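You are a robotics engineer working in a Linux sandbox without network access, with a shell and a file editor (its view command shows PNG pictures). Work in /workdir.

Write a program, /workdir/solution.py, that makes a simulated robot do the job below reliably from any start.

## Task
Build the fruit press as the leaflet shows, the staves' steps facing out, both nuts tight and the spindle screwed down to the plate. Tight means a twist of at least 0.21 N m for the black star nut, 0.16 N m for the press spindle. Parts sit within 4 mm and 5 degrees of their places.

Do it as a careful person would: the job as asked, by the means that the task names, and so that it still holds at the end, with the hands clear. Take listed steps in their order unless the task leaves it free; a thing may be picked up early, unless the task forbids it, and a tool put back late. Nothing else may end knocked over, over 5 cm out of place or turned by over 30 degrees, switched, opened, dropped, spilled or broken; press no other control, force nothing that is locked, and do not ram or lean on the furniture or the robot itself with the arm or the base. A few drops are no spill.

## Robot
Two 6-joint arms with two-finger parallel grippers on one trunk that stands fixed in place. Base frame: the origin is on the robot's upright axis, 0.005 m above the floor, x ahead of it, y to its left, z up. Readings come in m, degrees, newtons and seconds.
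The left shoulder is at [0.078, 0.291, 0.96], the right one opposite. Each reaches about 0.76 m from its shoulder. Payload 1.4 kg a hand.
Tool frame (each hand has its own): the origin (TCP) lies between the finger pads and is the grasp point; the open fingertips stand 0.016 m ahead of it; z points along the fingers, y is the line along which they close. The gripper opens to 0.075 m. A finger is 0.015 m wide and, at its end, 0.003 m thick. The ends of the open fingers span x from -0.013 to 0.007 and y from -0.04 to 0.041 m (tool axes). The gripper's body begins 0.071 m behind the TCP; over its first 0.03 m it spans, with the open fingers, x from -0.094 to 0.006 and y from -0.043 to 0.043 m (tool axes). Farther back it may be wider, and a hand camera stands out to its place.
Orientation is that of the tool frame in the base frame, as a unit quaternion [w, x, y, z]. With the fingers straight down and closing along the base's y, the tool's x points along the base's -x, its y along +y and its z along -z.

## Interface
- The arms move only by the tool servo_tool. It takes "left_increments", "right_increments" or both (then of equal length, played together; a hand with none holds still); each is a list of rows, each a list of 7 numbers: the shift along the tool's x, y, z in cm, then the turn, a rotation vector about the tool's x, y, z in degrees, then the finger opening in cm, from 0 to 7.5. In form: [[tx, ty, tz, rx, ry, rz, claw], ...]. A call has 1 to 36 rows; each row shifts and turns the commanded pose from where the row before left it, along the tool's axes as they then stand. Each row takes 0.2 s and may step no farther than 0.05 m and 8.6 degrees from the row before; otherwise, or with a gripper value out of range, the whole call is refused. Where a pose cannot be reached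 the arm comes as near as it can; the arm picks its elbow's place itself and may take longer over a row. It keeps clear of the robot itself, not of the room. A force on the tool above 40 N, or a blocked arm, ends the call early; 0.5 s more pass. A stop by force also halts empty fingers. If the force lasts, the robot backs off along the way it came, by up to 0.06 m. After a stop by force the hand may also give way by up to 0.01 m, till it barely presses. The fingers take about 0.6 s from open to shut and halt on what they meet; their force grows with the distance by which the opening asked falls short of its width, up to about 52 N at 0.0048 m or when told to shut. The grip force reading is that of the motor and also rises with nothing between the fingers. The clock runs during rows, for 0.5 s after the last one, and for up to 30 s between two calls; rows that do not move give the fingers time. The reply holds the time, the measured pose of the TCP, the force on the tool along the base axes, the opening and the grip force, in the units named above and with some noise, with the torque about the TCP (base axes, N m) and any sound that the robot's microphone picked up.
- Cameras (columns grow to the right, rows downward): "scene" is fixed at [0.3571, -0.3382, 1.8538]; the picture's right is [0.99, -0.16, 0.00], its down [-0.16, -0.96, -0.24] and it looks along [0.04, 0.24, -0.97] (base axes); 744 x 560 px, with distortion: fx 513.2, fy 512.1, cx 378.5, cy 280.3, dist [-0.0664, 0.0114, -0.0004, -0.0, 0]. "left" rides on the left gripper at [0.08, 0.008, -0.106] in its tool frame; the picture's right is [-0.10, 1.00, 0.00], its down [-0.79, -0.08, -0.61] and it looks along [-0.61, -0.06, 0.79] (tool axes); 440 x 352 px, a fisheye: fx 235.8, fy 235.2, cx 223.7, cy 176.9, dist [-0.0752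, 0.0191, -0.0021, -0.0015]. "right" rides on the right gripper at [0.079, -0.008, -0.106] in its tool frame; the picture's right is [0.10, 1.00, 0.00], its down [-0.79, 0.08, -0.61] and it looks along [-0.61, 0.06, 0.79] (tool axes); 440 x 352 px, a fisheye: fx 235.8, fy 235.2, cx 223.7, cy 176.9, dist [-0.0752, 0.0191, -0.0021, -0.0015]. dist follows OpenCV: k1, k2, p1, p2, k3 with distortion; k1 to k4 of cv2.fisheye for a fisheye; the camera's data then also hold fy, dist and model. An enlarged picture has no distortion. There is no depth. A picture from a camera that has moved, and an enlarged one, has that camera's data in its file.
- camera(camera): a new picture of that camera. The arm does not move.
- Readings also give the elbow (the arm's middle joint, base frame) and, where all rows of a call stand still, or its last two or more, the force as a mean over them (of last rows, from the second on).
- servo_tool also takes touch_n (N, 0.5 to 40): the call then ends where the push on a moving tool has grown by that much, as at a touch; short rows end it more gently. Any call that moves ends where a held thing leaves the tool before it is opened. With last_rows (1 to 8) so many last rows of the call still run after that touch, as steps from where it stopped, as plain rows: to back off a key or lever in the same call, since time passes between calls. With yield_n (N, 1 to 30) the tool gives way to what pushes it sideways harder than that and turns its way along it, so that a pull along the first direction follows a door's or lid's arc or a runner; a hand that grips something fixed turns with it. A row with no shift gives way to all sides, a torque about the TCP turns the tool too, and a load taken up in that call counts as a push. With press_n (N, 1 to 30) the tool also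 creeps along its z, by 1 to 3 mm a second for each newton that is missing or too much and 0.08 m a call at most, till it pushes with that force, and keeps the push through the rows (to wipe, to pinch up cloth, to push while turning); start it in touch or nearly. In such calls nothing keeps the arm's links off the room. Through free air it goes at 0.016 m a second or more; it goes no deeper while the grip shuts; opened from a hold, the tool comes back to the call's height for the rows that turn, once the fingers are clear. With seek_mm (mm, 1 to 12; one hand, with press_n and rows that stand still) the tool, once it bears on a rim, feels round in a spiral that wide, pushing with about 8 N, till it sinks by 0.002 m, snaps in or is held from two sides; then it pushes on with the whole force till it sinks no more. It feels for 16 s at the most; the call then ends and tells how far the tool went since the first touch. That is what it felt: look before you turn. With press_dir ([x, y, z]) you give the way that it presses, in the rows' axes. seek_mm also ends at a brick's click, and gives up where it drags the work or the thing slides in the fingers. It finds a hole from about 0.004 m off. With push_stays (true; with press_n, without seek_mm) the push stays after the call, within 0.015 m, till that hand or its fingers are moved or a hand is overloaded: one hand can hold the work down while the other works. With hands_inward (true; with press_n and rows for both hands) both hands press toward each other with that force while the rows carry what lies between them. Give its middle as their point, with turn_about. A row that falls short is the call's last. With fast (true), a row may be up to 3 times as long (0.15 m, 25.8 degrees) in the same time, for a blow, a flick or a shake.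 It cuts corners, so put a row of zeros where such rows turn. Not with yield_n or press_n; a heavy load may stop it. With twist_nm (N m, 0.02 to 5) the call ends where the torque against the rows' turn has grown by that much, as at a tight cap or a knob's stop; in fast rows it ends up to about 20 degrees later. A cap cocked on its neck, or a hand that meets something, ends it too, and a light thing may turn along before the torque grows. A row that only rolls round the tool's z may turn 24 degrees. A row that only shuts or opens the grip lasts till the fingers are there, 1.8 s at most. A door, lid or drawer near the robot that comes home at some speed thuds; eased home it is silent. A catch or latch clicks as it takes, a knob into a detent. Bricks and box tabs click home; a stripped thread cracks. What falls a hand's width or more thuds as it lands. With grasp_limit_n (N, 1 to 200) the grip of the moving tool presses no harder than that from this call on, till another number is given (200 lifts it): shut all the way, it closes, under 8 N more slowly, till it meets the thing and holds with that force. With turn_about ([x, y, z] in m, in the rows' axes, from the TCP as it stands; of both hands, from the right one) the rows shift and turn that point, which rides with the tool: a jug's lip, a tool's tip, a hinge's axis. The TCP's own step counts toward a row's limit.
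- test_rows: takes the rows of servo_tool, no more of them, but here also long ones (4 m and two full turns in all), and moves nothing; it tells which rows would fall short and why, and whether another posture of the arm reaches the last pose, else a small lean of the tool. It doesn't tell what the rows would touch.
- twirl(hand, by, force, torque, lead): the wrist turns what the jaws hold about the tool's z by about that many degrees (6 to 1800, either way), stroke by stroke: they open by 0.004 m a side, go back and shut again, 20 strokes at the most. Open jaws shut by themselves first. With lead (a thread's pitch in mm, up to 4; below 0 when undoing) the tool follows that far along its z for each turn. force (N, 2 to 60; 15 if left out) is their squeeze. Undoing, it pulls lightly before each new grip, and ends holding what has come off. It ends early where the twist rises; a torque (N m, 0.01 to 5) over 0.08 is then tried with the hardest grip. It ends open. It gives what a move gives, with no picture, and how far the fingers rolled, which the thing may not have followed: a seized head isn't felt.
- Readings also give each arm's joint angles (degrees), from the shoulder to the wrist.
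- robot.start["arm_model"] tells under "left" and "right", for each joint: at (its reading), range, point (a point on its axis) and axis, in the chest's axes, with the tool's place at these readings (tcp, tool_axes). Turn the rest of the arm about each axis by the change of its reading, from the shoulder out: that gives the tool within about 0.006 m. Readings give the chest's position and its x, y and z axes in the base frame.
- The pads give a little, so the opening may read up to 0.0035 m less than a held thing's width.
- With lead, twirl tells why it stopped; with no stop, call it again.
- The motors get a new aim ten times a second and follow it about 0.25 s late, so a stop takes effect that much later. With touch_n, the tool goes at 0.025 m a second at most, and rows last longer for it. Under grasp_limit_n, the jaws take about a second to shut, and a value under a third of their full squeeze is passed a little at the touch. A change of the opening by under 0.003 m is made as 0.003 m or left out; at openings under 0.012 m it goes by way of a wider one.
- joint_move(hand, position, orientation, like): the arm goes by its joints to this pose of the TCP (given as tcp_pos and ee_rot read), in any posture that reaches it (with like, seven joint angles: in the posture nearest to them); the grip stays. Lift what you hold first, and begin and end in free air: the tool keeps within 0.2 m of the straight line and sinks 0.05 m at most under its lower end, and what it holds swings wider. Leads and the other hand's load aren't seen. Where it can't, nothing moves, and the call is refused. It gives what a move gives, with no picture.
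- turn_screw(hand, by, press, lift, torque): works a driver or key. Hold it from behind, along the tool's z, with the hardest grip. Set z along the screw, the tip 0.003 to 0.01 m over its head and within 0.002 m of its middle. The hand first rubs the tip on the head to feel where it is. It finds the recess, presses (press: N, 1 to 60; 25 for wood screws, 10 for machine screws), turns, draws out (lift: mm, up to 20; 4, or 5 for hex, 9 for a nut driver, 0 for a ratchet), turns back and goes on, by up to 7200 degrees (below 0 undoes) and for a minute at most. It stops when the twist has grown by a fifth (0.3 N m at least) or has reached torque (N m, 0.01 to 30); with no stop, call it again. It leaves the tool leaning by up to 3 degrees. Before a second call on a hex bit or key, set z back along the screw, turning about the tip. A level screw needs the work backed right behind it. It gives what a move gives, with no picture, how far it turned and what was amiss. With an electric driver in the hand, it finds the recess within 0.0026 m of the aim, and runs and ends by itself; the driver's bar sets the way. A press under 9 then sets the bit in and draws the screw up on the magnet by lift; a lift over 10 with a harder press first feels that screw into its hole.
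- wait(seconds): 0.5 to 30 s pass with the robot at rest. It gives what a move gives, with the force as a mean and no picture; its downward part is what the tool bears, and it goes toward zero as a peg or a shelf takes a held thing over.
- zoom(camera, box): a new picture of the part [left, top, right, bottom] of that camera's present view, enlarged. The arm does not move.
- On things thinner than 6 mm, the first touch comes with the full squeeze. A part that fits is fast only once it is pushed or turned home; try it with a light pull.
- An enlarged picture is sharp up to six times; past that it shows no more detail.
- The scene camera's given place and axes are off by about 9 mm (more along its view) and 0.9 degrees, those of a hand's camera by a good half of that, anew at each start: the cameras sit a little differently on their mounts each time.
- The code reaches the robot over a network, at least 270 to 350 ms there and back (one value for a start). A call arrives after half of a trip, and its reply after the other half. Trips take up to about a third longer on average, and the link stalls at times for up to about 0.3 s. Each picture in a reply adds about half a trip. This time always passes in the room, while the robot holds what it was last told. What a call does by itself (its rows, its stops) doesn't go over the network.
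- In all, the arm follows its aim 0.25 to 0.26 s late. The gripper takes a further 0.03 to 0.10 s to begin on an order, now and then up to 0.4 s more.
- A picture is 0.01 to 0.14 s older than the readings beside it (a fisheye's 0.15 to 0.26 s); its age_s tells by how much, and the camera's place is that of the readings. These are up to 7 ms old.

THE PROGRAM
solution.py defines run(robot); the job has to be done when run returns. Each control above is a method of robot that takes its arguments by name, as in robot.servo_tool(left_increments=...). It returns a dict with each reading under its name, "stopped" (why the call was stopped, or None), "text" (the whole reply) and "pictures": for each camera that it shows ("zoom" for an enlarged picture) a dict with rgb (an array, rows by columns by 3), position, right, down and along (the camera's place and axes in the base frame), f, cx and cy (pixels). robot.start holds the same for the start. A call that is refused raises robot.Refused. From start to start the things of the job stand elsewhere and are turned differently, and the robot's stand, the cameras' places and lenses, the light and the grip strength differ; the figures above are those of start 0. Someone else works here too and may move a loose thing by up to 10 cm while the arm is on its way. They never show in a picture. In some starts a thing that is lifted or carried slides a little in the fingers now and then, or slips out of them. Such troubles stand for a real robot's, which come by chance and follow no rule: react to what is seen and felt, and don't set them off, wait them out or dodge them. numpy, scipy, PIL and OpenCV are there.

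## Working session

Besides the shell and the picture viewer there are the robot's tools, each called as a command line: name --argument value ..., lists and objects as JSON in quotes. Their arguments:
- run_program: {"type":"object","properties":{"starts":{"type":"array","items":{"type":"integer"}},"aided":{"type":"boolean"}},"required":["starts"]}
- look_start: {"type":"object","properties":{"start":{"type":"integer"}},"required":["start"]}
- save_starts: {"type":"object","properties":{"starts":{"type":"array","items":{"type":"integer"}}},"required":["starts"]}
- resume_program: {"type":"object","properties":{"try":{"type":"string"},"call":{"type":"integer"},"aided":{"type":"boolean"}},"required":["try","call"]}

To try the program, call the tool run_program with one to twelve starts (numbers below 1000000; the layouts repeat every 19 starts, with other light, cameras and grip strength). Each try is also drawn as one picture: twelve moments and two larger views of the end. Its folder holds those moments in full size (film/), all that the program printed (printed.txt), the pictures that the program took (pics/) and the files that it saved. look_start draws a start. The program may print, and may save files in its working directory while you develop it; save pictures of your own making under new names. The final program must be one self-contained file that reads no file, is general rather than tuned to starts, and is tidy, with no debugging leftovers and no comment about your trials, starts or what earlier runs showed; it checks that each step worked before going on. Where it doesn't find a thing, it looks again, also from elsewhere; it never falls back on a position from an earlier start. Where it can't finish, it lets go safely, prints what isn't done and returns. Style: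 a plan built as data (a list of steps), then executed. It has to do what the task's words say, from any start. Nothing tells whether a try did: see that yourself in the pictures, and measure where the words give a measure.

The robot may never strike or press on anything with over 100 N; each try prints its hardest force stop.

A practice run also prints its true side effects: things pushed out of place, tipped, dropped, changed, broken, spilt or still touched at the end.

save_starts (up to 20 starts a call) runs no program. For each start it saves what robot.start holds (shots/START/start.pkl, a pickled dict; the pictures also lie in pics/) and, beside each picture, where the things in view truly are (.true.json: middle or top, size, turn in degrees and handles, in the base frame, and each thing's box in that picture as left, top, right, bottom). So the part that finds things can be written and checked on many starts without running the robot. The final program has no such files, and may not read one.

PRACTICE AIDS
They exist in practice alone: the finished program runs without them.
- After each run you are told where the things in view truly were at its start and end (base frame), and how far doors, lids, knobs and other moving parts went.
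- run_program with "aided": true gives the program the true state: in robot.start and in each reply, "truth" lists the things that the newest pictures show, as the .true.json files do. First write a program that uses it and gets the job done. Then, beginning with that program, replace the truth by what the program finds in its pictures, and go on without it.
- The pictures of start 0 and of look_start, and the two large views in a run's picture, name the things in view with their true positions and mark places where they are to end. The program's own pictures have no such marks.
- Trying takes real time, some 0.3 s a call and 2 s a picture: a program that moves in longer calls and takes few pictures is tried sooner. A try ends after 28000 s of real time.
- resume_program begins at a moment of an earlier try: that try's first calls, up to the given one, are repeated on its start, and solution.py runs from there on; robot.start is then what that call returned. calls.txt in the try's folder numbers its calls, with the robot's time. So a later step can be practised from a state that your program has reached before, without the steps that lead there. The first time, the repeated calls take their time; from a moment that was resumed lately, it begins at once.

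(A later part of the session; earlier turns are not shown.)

View /workdir/v/a.png

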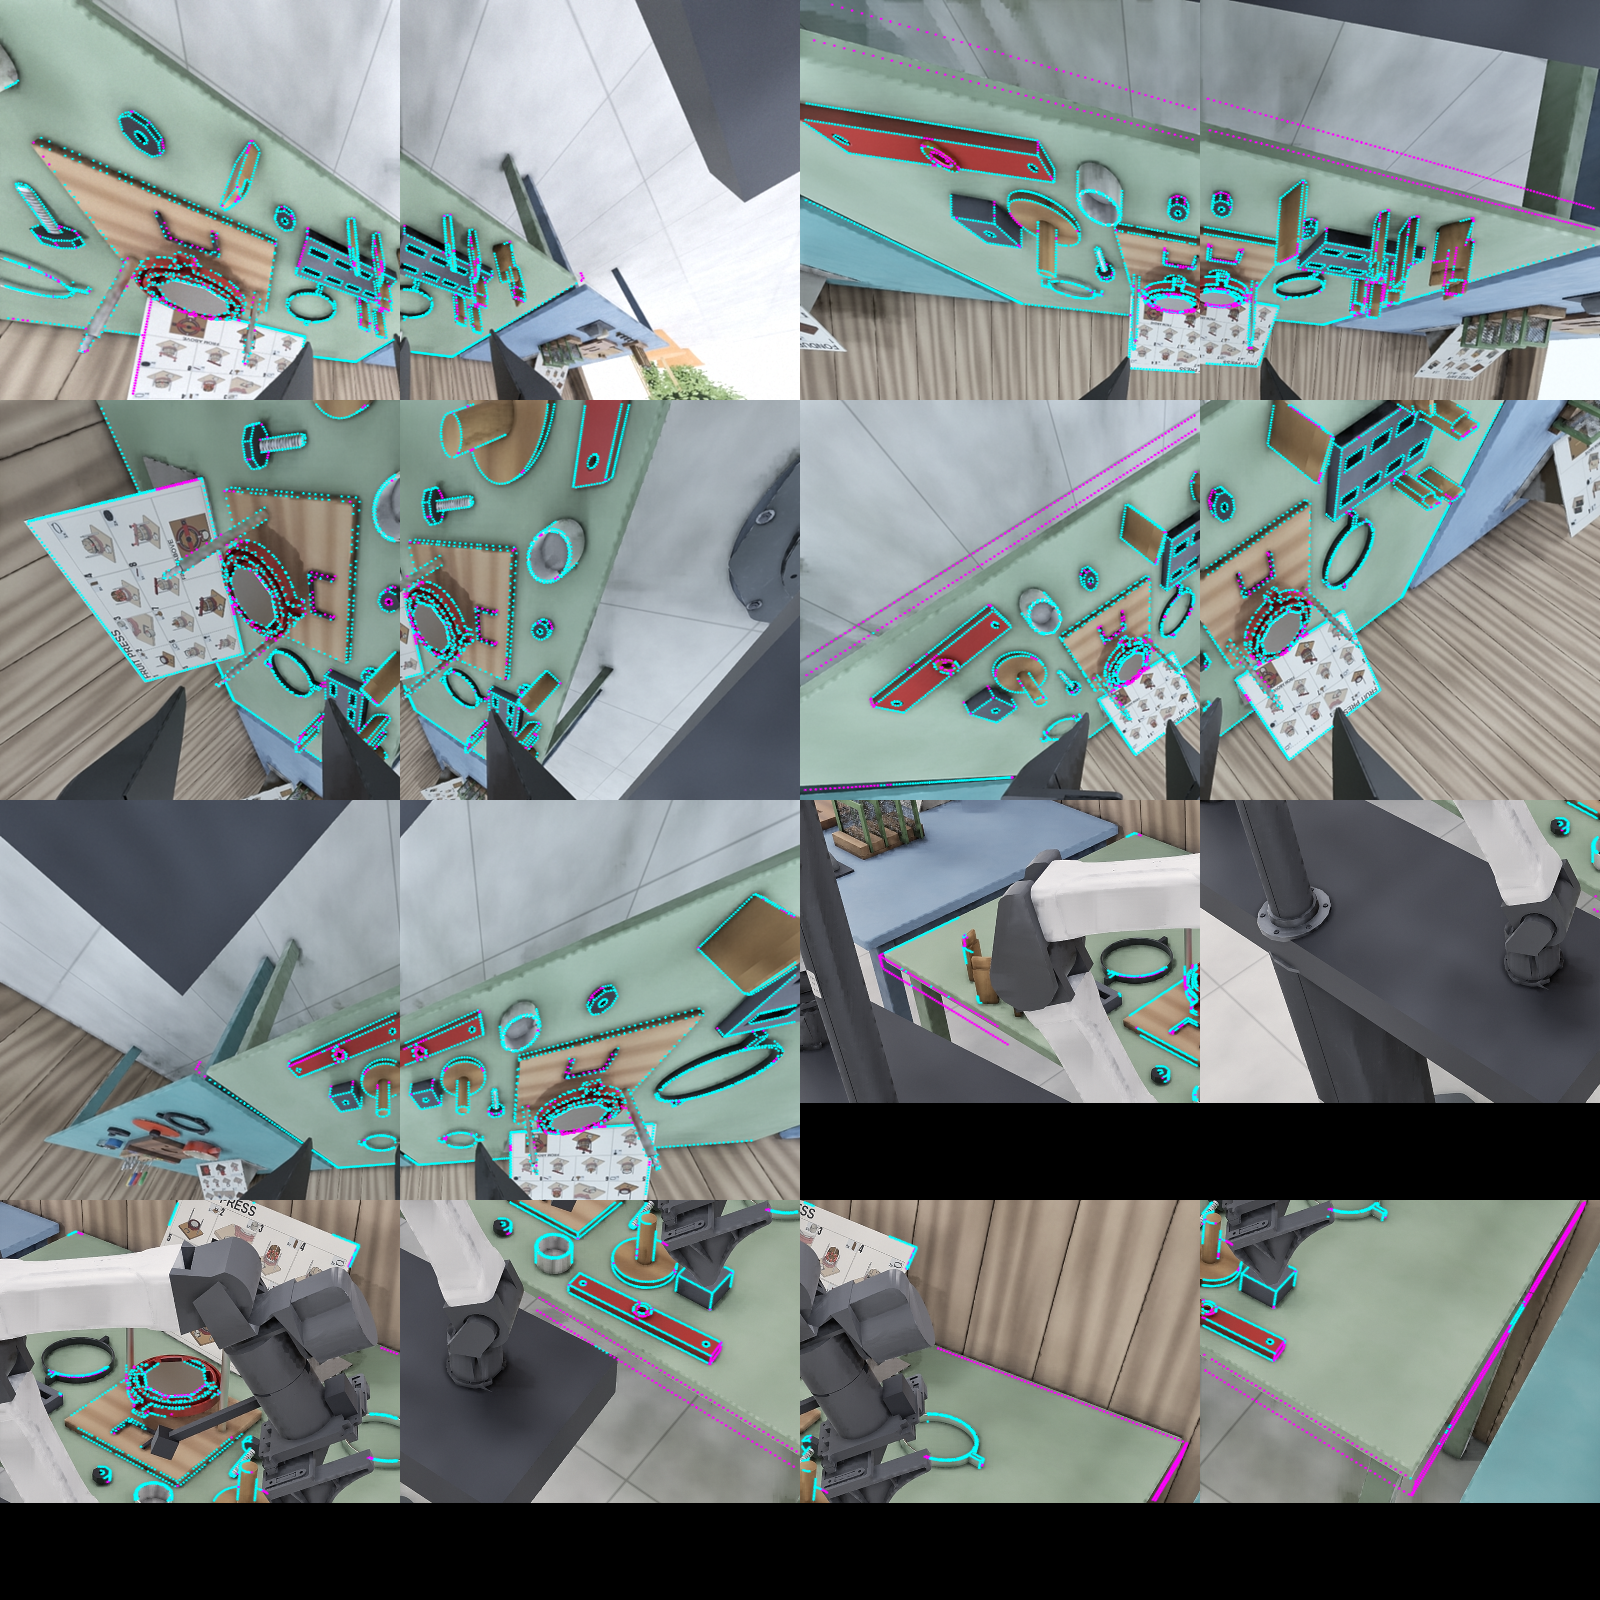

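```bash
cd /workdir && ls -la . src dev runs && wc -l src/*.py dev/*.py && cat src/a_geom.py
```

```text
.:
total 60
drwxr-xr-x 10 agent agent 4096 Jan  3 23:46 .
drwxr-xr-x 22 root  root  4096 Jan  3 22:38 ..
drwxr-xr-x  3 agent agent 4096 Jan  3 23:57 dev
-rw-r--r--  1 agent agent 1029 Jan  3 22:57 mont.py
-rw-r--r--  1 agent agent  597 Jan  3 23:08 mt.py
drwxr-xr-x  4 agent agent 4096 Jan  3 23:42 old
drwxr-xr-x  2 agent agent 4096 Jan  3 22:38 pics
drwxr-xr-x 20 agent agent 4096 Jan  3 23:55 runs
drwxr-xr-x 78 agent agent 4096 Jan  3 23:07 shots
-rw-r--r--  1 agent agent  175 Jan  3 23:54 solution.py
drwxr-xr-x  2 agent agent 4096 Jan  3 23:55 src
drwxr-xr-x  3 agent agent 4096 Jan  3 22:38 start0
-rw-r--r--  1 agent agent 1092 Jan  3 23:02 tab.py
-rw-r--r--  1 agent agent  876 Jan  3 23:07 tab2.py
drwxr-xr-x  2 agent agent 4096 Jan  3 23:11 v

dev:
total 2280
drwxr-xr-x  3 agent agent   4096 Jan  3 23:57 .
drwxr-xr-x 10 agent agent   4096 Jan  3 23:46 ..
drwxr-xr-x  2 agent agent   4096 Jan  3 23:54 __pycache__
-rw-r--r--  1 agent agent   1448 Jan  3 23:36 armcal.py
-rw-r--r--  1 agent agent  13354 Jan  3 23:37 c_vision_old.py
-rw-r--r--  1 agent agent 730618 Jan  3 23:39 cal.pkl
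-rw-r--r--  1 agent agent 730618 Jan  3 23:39 cal1.pkl
-rw-r--r--  1 agent agent 730618 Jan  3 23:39 cal2.pkl
-rw-r--r--  1 agent agent   2615 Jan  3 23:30 collect_cal.py
-rw-r--r--  1 agent agent    741 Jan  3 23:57 det.py
-rw-r--r--  1 agent agent   1991 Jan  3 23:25 fitarm.py
-rw-r--r--  1 agent agent   1762 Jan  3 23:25 fitarm2.py
-rw-r--r--  1 agent agent   2374 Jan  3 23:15 fitbase.py
-rw-r--r--  1 agent agent   3000 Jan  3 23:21 fitbase2.py
-rw-r--r--  1 agent agent   2493 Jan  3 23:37 fitbase3.py
-rw-r--r--  1 agent agent   2242 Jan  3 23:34 fitfinger.py
-rw-r--r--  1 agent agent   5352 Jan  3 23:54 harness.py
-rw-r--r--  1 agent agent   3955 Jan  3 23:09 k0.py
-rw-r--r--  1 agent agent   2291 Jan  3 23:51 lib.py
-rw-r--r--  1 agent agent   2669 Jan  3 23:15 man.py
-rw-r--r--  1 agent agent    893 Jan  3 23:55 off.py
-rw-r--r--  1 agent agent   1094 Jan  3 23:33 plot.py
-rw-r--r--  1 agent agent   3957 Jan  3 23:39 shapes.py
-rw-r--r--  1 agent agent    763 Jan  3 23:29 stat.py
-rw-r--r--  1 agent agent    307 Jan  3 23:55 t.py
-rw-r--r--  1 agent agent    467 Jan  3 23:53 t2.py
-rw-r--r--  1 agent agent    682 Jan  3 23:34 t3.py
-rw-r--r--  1 agent agent   1825 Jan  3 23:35 t4.py
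-rw-r--r--  1 agent agent   1348 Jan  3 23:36 t5.py
-rw-r--r--  1 agent agent   1748 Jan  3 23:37 t6.py
-rw-r--r--  1 agent agent   2169 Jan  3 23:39 t7.py
-rw-r--r--  1 agent agent   2168 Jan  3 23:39 t8.py

runs:
total 80
drwxr-xr-x 20 agent agent 4096 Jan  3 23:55 .
drwxr-xr-x 10 agent agent 4096 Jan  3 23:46 ..
drwxr-xr-x  4 agent agent 4096 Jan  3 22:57 002_start0
drwxr-xr-x  4 agent agent 4096 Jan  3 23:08 006_start0
drwxr-xr-x  5 agent agent 4096 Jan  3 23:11 007_start0
drwxr-xr-x  5 agent agent 4096 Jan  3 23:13 008_start0
drwxr-xr-x  5 agent agent 4096 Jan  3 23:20 009_start0
drwxr-xr-x  5 agent agent 4096 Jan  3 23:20 009_start14
drwxr-xr-x  5 agent agent 4096 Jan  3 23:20 009_start20
drwxr-xr-x  5 agent agent 4096 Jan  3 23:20 009_start3
drwxr-xr-x  4 agent agent 4096 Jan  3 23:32 010_start0
drwxr-xr-x  4 agent agent 4096 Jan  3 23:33 010_start3
drwxr-xr-x  4 agent agent 4096 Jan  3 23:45 011_start0
drwxr-xr-x  4 agent agent 4096 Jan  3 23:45 011_start3
drwxr-xr-x  4 agent agent 4096 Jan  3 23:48 012_start0
drwxr-xr-x  4 agent agent 4096 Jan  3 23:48 012_start3
drwxr-xr-x  7 agent agent 4096 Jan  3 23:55 013_start0
drwxr-xr-x  7 agent agent 4096 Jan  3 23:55 013_start4
drwxr-xr-x  7 agent agent 4096 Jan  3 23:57 014_start0
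drwxr-xr-x  7 agent agent 4096 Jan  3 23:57 014_start4

src:
total 96
drwxr-xr-x  2 agent agent  4096 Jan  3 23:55 .
drwxr-xr-x 10 agent agent  4096 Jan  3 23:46 ..
-rw-r--r--  1 agent agent  6938 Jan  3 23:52 a_geom.py
-rw-r--r--  1 agent agent  8844 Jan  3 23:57 b_models.py
-rw-r--r--  1 agent agent 20034 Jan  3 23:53 c_vision.py
-rw-r--r--  1 agent agent  3736 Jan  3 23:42 d_kin.py
-rw-r--r--  1 agent agent 11839 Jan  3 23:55 e_arm.py
-rw-r--r--  1 agent agent 11072 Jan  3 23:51 f_plan.py
-rw-r--r--  1 agent agent  6134 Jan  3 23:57 g_find.py
-rw-r--r--  1 agent agent 11358 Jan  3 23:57 h_world.py
   199 src/a_geom.py
   135 src/b_models.py
   409 src/c_vision.py
    79 src/d_kin.py
   227 src/e_arm.py
   220 src/f_plan.py
    95 src/g_find.py
   199 src/h_world.py
    20 dev/armcal.py
   266 dev/c_vision_old.py
    48 dev/collect_cal.py
    11 dev/det.py
    27 dev/fitarm.py
    22 dev/fitarm2.py
    34 dev/fitbase.py
    47 dev/fitbase2.py
    27 dev/fitbase3.py
    34 dev/fitfinger.py
    92 dev/harness.py
    70 dev/k0.py
    38 dev/lib.py
    35 dev/man.py
    16 dev/off.py
    15 dev/plot.py
    51 dev/shapes.py
    10 dev/stat.py
     5 dev/t.py
     9 dev/t2.py
     6 dev/t3.py
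    27 dev/t4.py
    20 dev/t5.py
    24 dev/t6.py
    23 dev/t7.py
    16 dev/t8.py
  2556 total
import contextlib
import itertools
from collections import namedtuple

import cv2
import numpy as np
from scipy import ndimage
from scipy.sparse.csgraph import dijkstra
from scipy.spatial.distance import cdist
from scipy.spatial.transform import Rotation

MM = 1e-3
DEG = np.pi / 180
X, Y, Z = np.eye(3)
HANDS = ("left", "right")
inv = np.linalg.inv
norm = np.linalg.norm


# ---------------------------------------------------------------- poses and meshes

def rot(vector):
    return cv2.Rodrigues(np.array(vector, float))[0]


def rotvec(matrix):
    return Rotation.from_matrix(matrix).as_rotvec()


def pose(place=(0, 0, 0), turn=None):
    T = np.eye(4)
    T[:3, 3] = place
    if turn is not None:
        T[:3, :3] = turn if np.ndim(turn) == 2 else rot(turn)
    return T


def apply(T, points):
    return np.asarray(points) @ np.swapaxes(T[..., :3, :3], -1, -2) + (
        T[..., None, :3, 3] if np.ndim(points) > 1 else T[..., :3, 3])


def shifted(T, by):
    T = T.copy()
    T[..., :3, 3] += by
    return T


def turn_about(point, vector):
    R = rot(vector)
    return pose(point - R @ point, R)


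def twist(T):
    return np.r_[T[:3, 3], rotvec(T[:3, :3])]


def unit(v):
    return v / (norm(v, axis=-1, keepdims=True) + 1e-12)


def wrap(angle, period=2 * np.pi):
    return (angle + period / 2) % period - period / 2


def bearing(v):
    return np.arctan2(v[..., 1], v[..., 0])


def adjoint(T):
    A = np.zeros((6, 6))
    A[:3, :3] = A[3:, 3:] = T[:3, :3]
    x, y, z = T[:3, 3]
    A[:3, 3:] = np.array([[0, -z, y], [z, 0, -x], [-y, x, 0]]) @ T[:3, :3]
    return A


def axis_turn(axis, angle):
    R = np.zeros(np.shape(angle) + (3, 3))
    i, j = (axis + 1) % 3, (axis + 2) % 3
    R[..., axis, axis] = 1
    R[..., i, i] = R[..., j, j] = np.cos(angle)
    R[..., j, i] = np.sin(angle)
    R[..., i, j] = -R[..., j, i]
    return R


def poses(place, R):
    T = np.zeros(np.broadcast_shapes(np.shape(place)[:-1], R.shape[:-2]) + (4, 4))
    T[..., :3, :3], T[..., :3, 3], T[..., 3, 3] = R, place, 1
    return T


def yawed(angle, place=(0, 0, 0)):
    return poses(place, axis_turn(2, angle))


def tool_axes(heading, lean, roll=0.0):
    """Fingers down, swung up by `lean` toward `heading`, then rolled about themselves."""
    return axis_turn(2, heading) @ axis_turn(1, np.pi - np.asarray(lean)) @ axis_turn(2, roll)


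def grid(*values):
    return np.stack(np.meshgrid(*values, indexing="ij"), -1).reshape(-1, len(values))


UNKNOWN, TABLE, WOOD, RED, BLACK, STEEL, WHITE, BRASS, GREY = range(9)


def loft(rings, material, closed=False):
    """A solid through equal-sized rings of points (mm): (vertices, triangles, material)."""
    rings = np.array(rings, float) * MM
    k, n = rings.shape[:2]
    index = np.arange(k * n).reshape(k, n)
    a, b = (index, np.roll(index, -1, 0)) if closed else (index[:-1], index[1:])
    c, d = np.roll(b, -1, 1), np.roll(a, -1, 1)
    faces = [np.stack([a, b, c], -1).reshape(-1, 3), np.stack([a, c, d], -1).reshape(-1, 3)]
    points = rings.reshape(-1, 3)
    if not closed:
        points = np.vstack([points, rings[0].mean(0), rings[-1].mean(0)])
        faces.append(np.c_[index[0], np.roll(index[0], -1), np.full(n, k * n)])
        faces.append(np.c_[np.roll(index[-1], -1), index[-1], np.full(n, k * n + 1)])
    faces = np.vstack(faces)
    return points, faces if np.linalg.det(points[faces]).sum() > 0 else faces[:, ::-1], material


def column(profile, material, n=32, at=(0, 0), phase=0.0):
    """A turned solid from (radius, height) pairs."""
    a = (np.arange(n) + phase) * 2 * np.pi / n
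    return loft([np.c_[at[0] + r * np.cos(a), at[1] + r * np.sin(a), np.full(n, z)] for r, z in profile], material)


def ring(section, material, n=48, arc=None):
    """A closed section of (radius, height) pairs swept round the upright axis."""
    angles = np.linspace(*(arc or (0, 360)), n, endpoint=arc is not None) * DEG
    r, z = np.array(section, float).T
    return loft([np.c_[r * np.cos(a), r * np.sin(a), z] for a in angles], material, arc is None)


def tube(r0, r1, z0, z1, material, n=48, arc=None):
    return ring([(r0, z0), (r1, z0), (r1, z1), (r0, z1)], material, n, arc)


def box(x0, x1, y0, y1, z0, z1, material):
    return loft([[(x0, y0, z), (x1, y0, z), (x1, y1, z), (x0, y1, z)] for z in (z0, z1)], material)


class Mesh:
    """Triangles with the edges that can show in a picture."""

    def __init__(self, solids):
        starts = np.cumsum([0] + [len(s[0]) for s in solids])
        self.points = np.vstack([s[0] for s in solids])
        self.faces = np.vstack([s[1] + k for s, k in zip(solids, starts)])
        self.material = np.concatenate([np.full(len(s[1]), s[2]) for s in solids])
        a, b, c = self.points[self.faces].transpose(1, 0, 2)
        self.normals = unit(np.cross(b - a, c - a) / MM ** 2)
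        pairs = np.sort(np.stack([self.faces, np.roll(self.faces, -1, 1)], -1).reshape(-1, 2), 1)
        order = np.lexsort(pairs.T)
        sides = (order // 3).reshape(-1, 2)
        bend = (self.normals[sides[:, 0]] * self.normals[sides[:, 1]]).sum(1)
        keep = bend < np.cos(1 * DEG)
        self.edges, self.sides, self.crease = pairs[order[::2]][keep], sides[keep], bend[keep] < np.cos(28 * DEG)
        self.centre = (self.points.min(0) + self.points.max(0)) / 2
        self.radius = norm(self.points - self.centre, axis=1).max()

    def scatter(self, count):
        """Random points on the faces, with the face that each lies on."""
        rng = np.random.default_rng(0)
        a, b, c = corners = self.points[self.faces].transpose(1, 0, 2)
        area = norm(np.cross(b - a, c - a), axis=1)
        face = rng.choice(len(area), count, p=area / area.sum())
        return np.einsum("nk,knj->nj", rng.dirichlet([1] * 3, count), corners[:, face]), face


def spread_out(points, count):
    """The indices of some of the points that lie far apart."""
    chosen, distance = [], norm(points - points.mean(0), axis=1) + 1e3
    for _ in range(min(count, len(points))):
        chosen.append(distance.argmax())
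        distance = np.minimum(distance, norm(points - points[chosen[-1]], axis=1))
    return chosen


def slab(x0, x1, y0, y1, z0, z1, tilt=0):
    """The distance function of a box (mm), which may be tilted about the x axis."""
    low, high, R = np.array([x0, y0, z0]) * MM, np.array([x1, y1, z1]) * MM, rot(tilt * DEG * X)
    return lambda p: beyond(np.abs(p @ R - (low + high) / 2) - (high - low) / 2)


def drum(r0, r1, z0, z1, x=0, y=0):
    """The distance function of an upright tube (mm), solid where r0 is 0."""
    low, high = np.array([r0 or -r1, z0]) * MM, np.array([r1, z1]) * MM
    return lambda p: beyond(np.abs(np.stack([np.hypot(p[..., 0] - x * MM, p[..., 1] - y * MM), p[..., 2]], -1)
                                   - (low + high) / 2) - (high - low) / 2)


def beyond(excess):
    return norm(np.maximum(excess, 0), axis=-1) + np.minimum(excess.max(-1), 0)
```

```bash
cd /workdir && cat src/b_models.py
```

```text
# ---------------------------------------------------------------- the things (sizes in mm)

# Sections of a finger in the tool's frame: z, x from, x to, inner face, outer face.
FINGER = np.array([(16, -5.2, 5.0, 0, 2.0), (13.5, -9.3, 7.3, 0, 2.2), (2, -18.4, 6.9, 0, 4.3), (-12, -31.1, 6.9, 0.7, 6.7),
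                   (-24, -41.7, 7.2, 1.3, 11.3), (-36, -52.8, 7.2, 2.0, 16.3), (-48, -72.3, 6.8, 2.9, 21.9),
                   (-60, -89.5, 5.1, 3.5, 24.6)])
PAD = np.array([(x, 0, z) for z in range(-8, 17) for x in range(-20, 8)
                if np.interp(-z, -FINGER[:, 0], FINGER[:, 1]) <= x <= np.interp(-z, -FINGER[:, 0], FINGER[:, 2])]) * MM
LEANS = np.arange(-24, 85, 6) * DEG
UPRIGHT = pose()


def grips(places, headings, low, depth, width, cost=0.0, rest=UPRIGHT):
    """Grasps from above of a part in one of its resting poses, the fingertips `low` over its foot."""
    found = []
    for place, heading, lean in itertools.product(places, headings, LEANS):
        R = tool_axes(0, lean)
        pad = PAD @ R.T
        patch = pad[pad[:, 2] < pad[:, 2].min() + depth * MM]
        tool = pose([-patch[:, 0].mean(), 0, low * MM - pad[:, 2].min()], R)
        found.append((inv(rest) @ yawed(heading * DEG, np.r_[place, 0] * MM) @ tool, width * MM, cost))
    return found


class Kind:
    """A sort of thing: how it looks, the room it takes, how it can lie and how it can be held."""

    def __init__(self, name, solids, bulk, turns=1, mass=0.0, grasps=(), rests=(), squeeze=200, look_alikes=()):
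        self.name, self.mesh, self.bulk, self.turns = name, Mesh(solids), bulk, turns
        self.mass, self.rests, self.squeeze = mass, [UPRIGHT, *rests], squeeze
        self.look_alikes = [UPRIGHT, *look_alikes]
        points, faces = self.mesh.scatter(3000)
        self.skin = points[spread_out(points, int(np.clip(self.mesh.radius * 1100, 30, 120)))]
        normals, materials = self.mesh.normals[faces], self.mesh.material[faces]
        exposed = self.distance(points + np.array([9, 16, 28, 45])[:, None, None] * MM * (normals + Z / 2)).min(0) > -MM
        vague = np.isin(materials, (UNKNOWN, STEEL) if RED in materials else UNKNOWN)
        shown = np.flatnonzero(exposed & (normals[:, 2] > -0.4) & ~vague)[:len(self.skin) + 20]
        self.samples = (points - 1.5 * MM * normals)[shown], normals[shown], materials[shown]
        self.grasps, self.widths, self.costs = (np.array([g[k] for g in grasps]) for k in range(3))

    def distance(self, points):
        return np.min([piece(points) for piece in self.bulk], 0)


def base_solids():
    solids = [box(-125, 125, -149.8, 90.2, 0, 12.2, WOOD), column([(28, 12.2), (26.5, 54)], RED, 24),
              column([(81.8, 54), (81.8, 60)], RED, 48), tube(77.6, 81.85, 54, 70.8, RED, arc=(-83.6, 263.6)),
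              ring([(65.3, 60), (70.8, 60), (70.8, 75.9), (66.3, 75.9), (65.3, 74.4)], RED),
              column([(55.8, 60), (55.8, 74.2)], RED, 8, phase=0.5),
              column([(55.8, 74.2), (55.8, 75.2), (54.7, 76.2)], STEEL, 8, phase=0.5),
              box(-11.8, 11.8, -98.3, -77.6, 54, 60, RED), box(-29.5, 29.5, -86.3, -80.3, 12.2, 20, BLACK)]
    for s in (-1, 1):
        solids += [column([(7, 12.2), (7, 178)], STEEL, 20, (102 * s, 0)),
                   column([(3.9, 178), (3.9, 203.5), (2.7, 205)], STEEL, 16, (102 * s, 0)),
                   box(9.1 * s, 11.8 * s, -98.3, -77.6, 54, 70.8, RED),
                   box(29.5 * s, 35.6 * s, -126.3, -80.3, 12.2, 20, BLACK)]
    for k in range(8):
        A, B = axis_turn(2, np.array([k, k + 1]) * np.pi / 4)
        solids.append(loft([[A @ (51.1, w, z), A @ (64, w, z), B @ (64, -w, z), B @ (51.1, -w, z)]
                            for w, z in ((18.4, 60), (18.4, 74.4), (19.4, 75.9))], RED))
    return solids


def stave_section(z, half, inner, outer):
    x = np.linspace(half, -half, 7)
    return np.c_[np.r_[-half, half, x], np.r_[inner, inner, np.sqrt((58.5 + outer) ** 2 - x * x) - 58.5], np.full(9, z)]


def stave_kind():
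    sections = [(0, 18, -6.5, 6.5), (72.8, 18, -6.5, 6.5), (73, 18, -6.5, 2), (91.8, 18, -6.5, 2), (95, 16.5, -5, 0.5)]
    flat = [pose(np.array([0, 47.5 * s, 6.5]) * MM, 90 * DEG * s * X) for s in (1, -1)]
    on_edge = [pose(np.array([-47.5 * s, 0, 18]) * MM, 90 * DEG * s * Y) for s in (1, -1)]
    grasps = grips([(0, -2.25)], (0, 180), 77, 15, 8.5) + grips([(0, -3.4)], (90, -90), 78, 14, 36, 0.2)
    for s, lying, edgewise in zip((1, -1), flat, on_edge):
        grasps += grips([(0, -16 * s)], (90, -90), 2.5, 9, 36, 1.5, lying)
        grasps += grips([(37 * s, -2.25)], (0, 180), 8, 20, 8.5, 1.5, edgewise)
    return Kind("stave", [loft([stave_section(*s) for s in sections], WOOD)],
                [slab(-18, 18, -6.5, 5.5, 0, 73), slab(-18, 18, -6.5, 1.2, 73, 95)], 1, 0.03, grasps, flat + on_edge,
                look_alikes=[yawed(np.pi)])


def hoop_kind(name, inner, outer, lug, material):
    grasps = []
    for s in (-1, 1):
        grasps += grips([(s * (outer + 14), 0)], [90 + 90 * s], 3, 13, 2 * lug)
    for angle in (a for a in range(0, 360, 15) if 25 < a % 180 < 155):
        place = (inner + outer) / 2 * axis_turn(2, angle * DEG)[:2, 0]
        grasps += grips([place], (angle + 90, angle - 90), 3, 13, outer - inner, 0.5)
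    lugs = [box(s * (outer - 0.3), s * (outer + 21.4), -lug, lug, 0, 16, material) for s in (-1, 1)]
    bulk = [drum(inner, outer, 0, 16), slab(outer, outer + 21.5, -lug, lug, 0, 16),
            slab(-outer - 21.5, -outer, -lug, lug, 0, 16)]
    return Kind(name, [tube(inner, outer, 0, 16, material, 64), *lugs], bulk, 2, 0.08, grasps)


CENTRE = [(0, 0)]
ROUND, FLATS = range(0, 360, 15), np.arange(22.5, 360, 45)
SPINDLE_LYING = pose(np.array([-45, 0, 4.2]) * MM, 75.2 * DEG * Y) @ yawed(22.5 * DEG)

BASE = Kind("base", base_solids(),
            [slab(-125, 125, -150, 90, 0, 12), drum(0, 82, 54, 71), drum(0, 71, 54, 76), drum(0, 28, 12, 54),
             slab(-12, 12, -99, -77, 54, 71), slab(-36, -29.5, -126, -80, 12, 20), slab(29.5, 36, -126, -80, 12, 20),
             *[drum(0, r, 12, top, x) for x in (-102, 102) for r, top in ((7, 178), (4, 206))]])
CUP = Kind("cup", [tube(25.5, 28, 0, 34, WHITE), column([(25.5, 0), (25.5, 2)], WHITE, 48)], [drum(0, 28, 0, 34)],
           24, 0.03, grips(CENTRE, ROUND, 14, 20, 56), squeeze=15)
STAVE = stave_kind()
BLACK_HOOP = hoop_kind("black hoop", 66.5, 69.5, 4.6, BLACK)
STEEL_HOOP = hoop_kind("steel hoop", 62.3, 64.9, 4.3, STEEL)
PLATE = Kind("plate", [column([(47.5, 0), (49.5, 2), (49.5, 14)], WOOD, 48), column([(13, 14), (13, 96)], WOOD)],
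             [drum(0, 49.5, 0, 14), drum(0, 13, 14, 96)], 24, 0.1, grips(CENTRE, ROUND, 78, 18, 26))
BAR = Kind("crossbar", [box(-117.8, 117.8, -15, 15, 0, 16, RED), tube(7.6, 13, 16, 22, BRASS, 24),
                        *[column([(4.3, 15), (4.3, 16.1)], UNKNOWN, 20, (x, 0)) for x in (-102, 102)]],
           [slab(-118, 118, -15, 15, 0, 15), drum(0, 13, 15, 22)], 2, 0.15,
           grips(CENTRE, (0, 180), 3, 13, 30) + grips(CENTRE, [a for a in ROUND if 40 < a % 180 < 140], 17, 5, 26, 3))
NUT = Kind("nut", [column([(9, 0), (9, 4.5)], BLACK, 24), column([(15, 4.5), (15, 16)], BLACK, 8),
                   column([(4.35, 15), (4.35, 16.1)], GREY, 16)], [drum(0, 15, 0, 16)],
           8, 0.015, grips(CENTRE, FLATS, 5, 11, 27.7))
SPINDLE = Kind("spindle", [column([(3.9, 0), (5.6, 5), (5.6, 60)], STEEL, 20), column([(20.7, 60), (20.7, 72)], BLACK, 8)],
               [drum(0, 6, 0, 60), drum(0, 20.5, 60, 72)], 8, 0.06,
               grips(CENTRE, FLATS, 56, 16, 38.3) + grips([(18.8, 0)], (0, 180), 11, 18, 38.3, 0.3, SPINDLE_LYING),
               [SPINDLE_LYING])
HOLDER = Kind("spindle holder", [box(-29.5, 29.5, -29.5, 29.5, 0, 35, GREY), column([(6.5, 34), (6.5, 35.1)], BLACK, 16)],
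              [slab(-30, 30, -30, 30, 0, 35)], 4)
RACK_SLOTS = grid(np.array([-1.5, -0.5, 0.5, 1.5]) * 51.3, [-23.5, 23.5])
RACK = Kind("rack", [box(-106.5, 106.5, -45, 45, 0, 25, GREY),
                     *[box(x - 18.6, x + 18.6, y - 7.3, y + 7.3, 24, 25.1, BLACK) for x, y in RACK_SLOTS]],
            [slab(-107, 107, -47, 47, 0, 26)], 2)
SEATS = {(STAVE, RACK): [pose(np.r_[slot, 8] * MM) for slot in RACK_SLOTS], (SPINDLE, HOLDER): [pose(8 * MM * Z)]}
LEAFLET = Kind("leaflet", [loft([[(x, 0, 2), (x, 150, 260), (x, 153, 258), (x, 3, 0)] for x in (-208, 208)], WHITE)],
               [slab(-220, 220, -10, 15, 0, 310, -30), slab(-220, 220, 70, 190, 0, 130)])
BENCH = Kind("table", [box(-360, 360, -650, 650, -30, 0, TABLE)], [slab(-365, 900, -1500, 1500, -300, 0)], 2)
TRUNK = Kind("trunk", [box(-70, 170, -425, 425, 835, 893, UNKNOWN), column([(30, 893), (30, 1650)], UNKNOWN, 8, (-30, 0))],
             [slab(-70, 175, -430, 430, 825, 900), drum(0, 45, 0, 1700, -30), drum(0, 100, 0, 850),
              drum(0, 55, 890, 1010, 60, -300), drum(0, 55, 890, 1010, 60, 300)])
```

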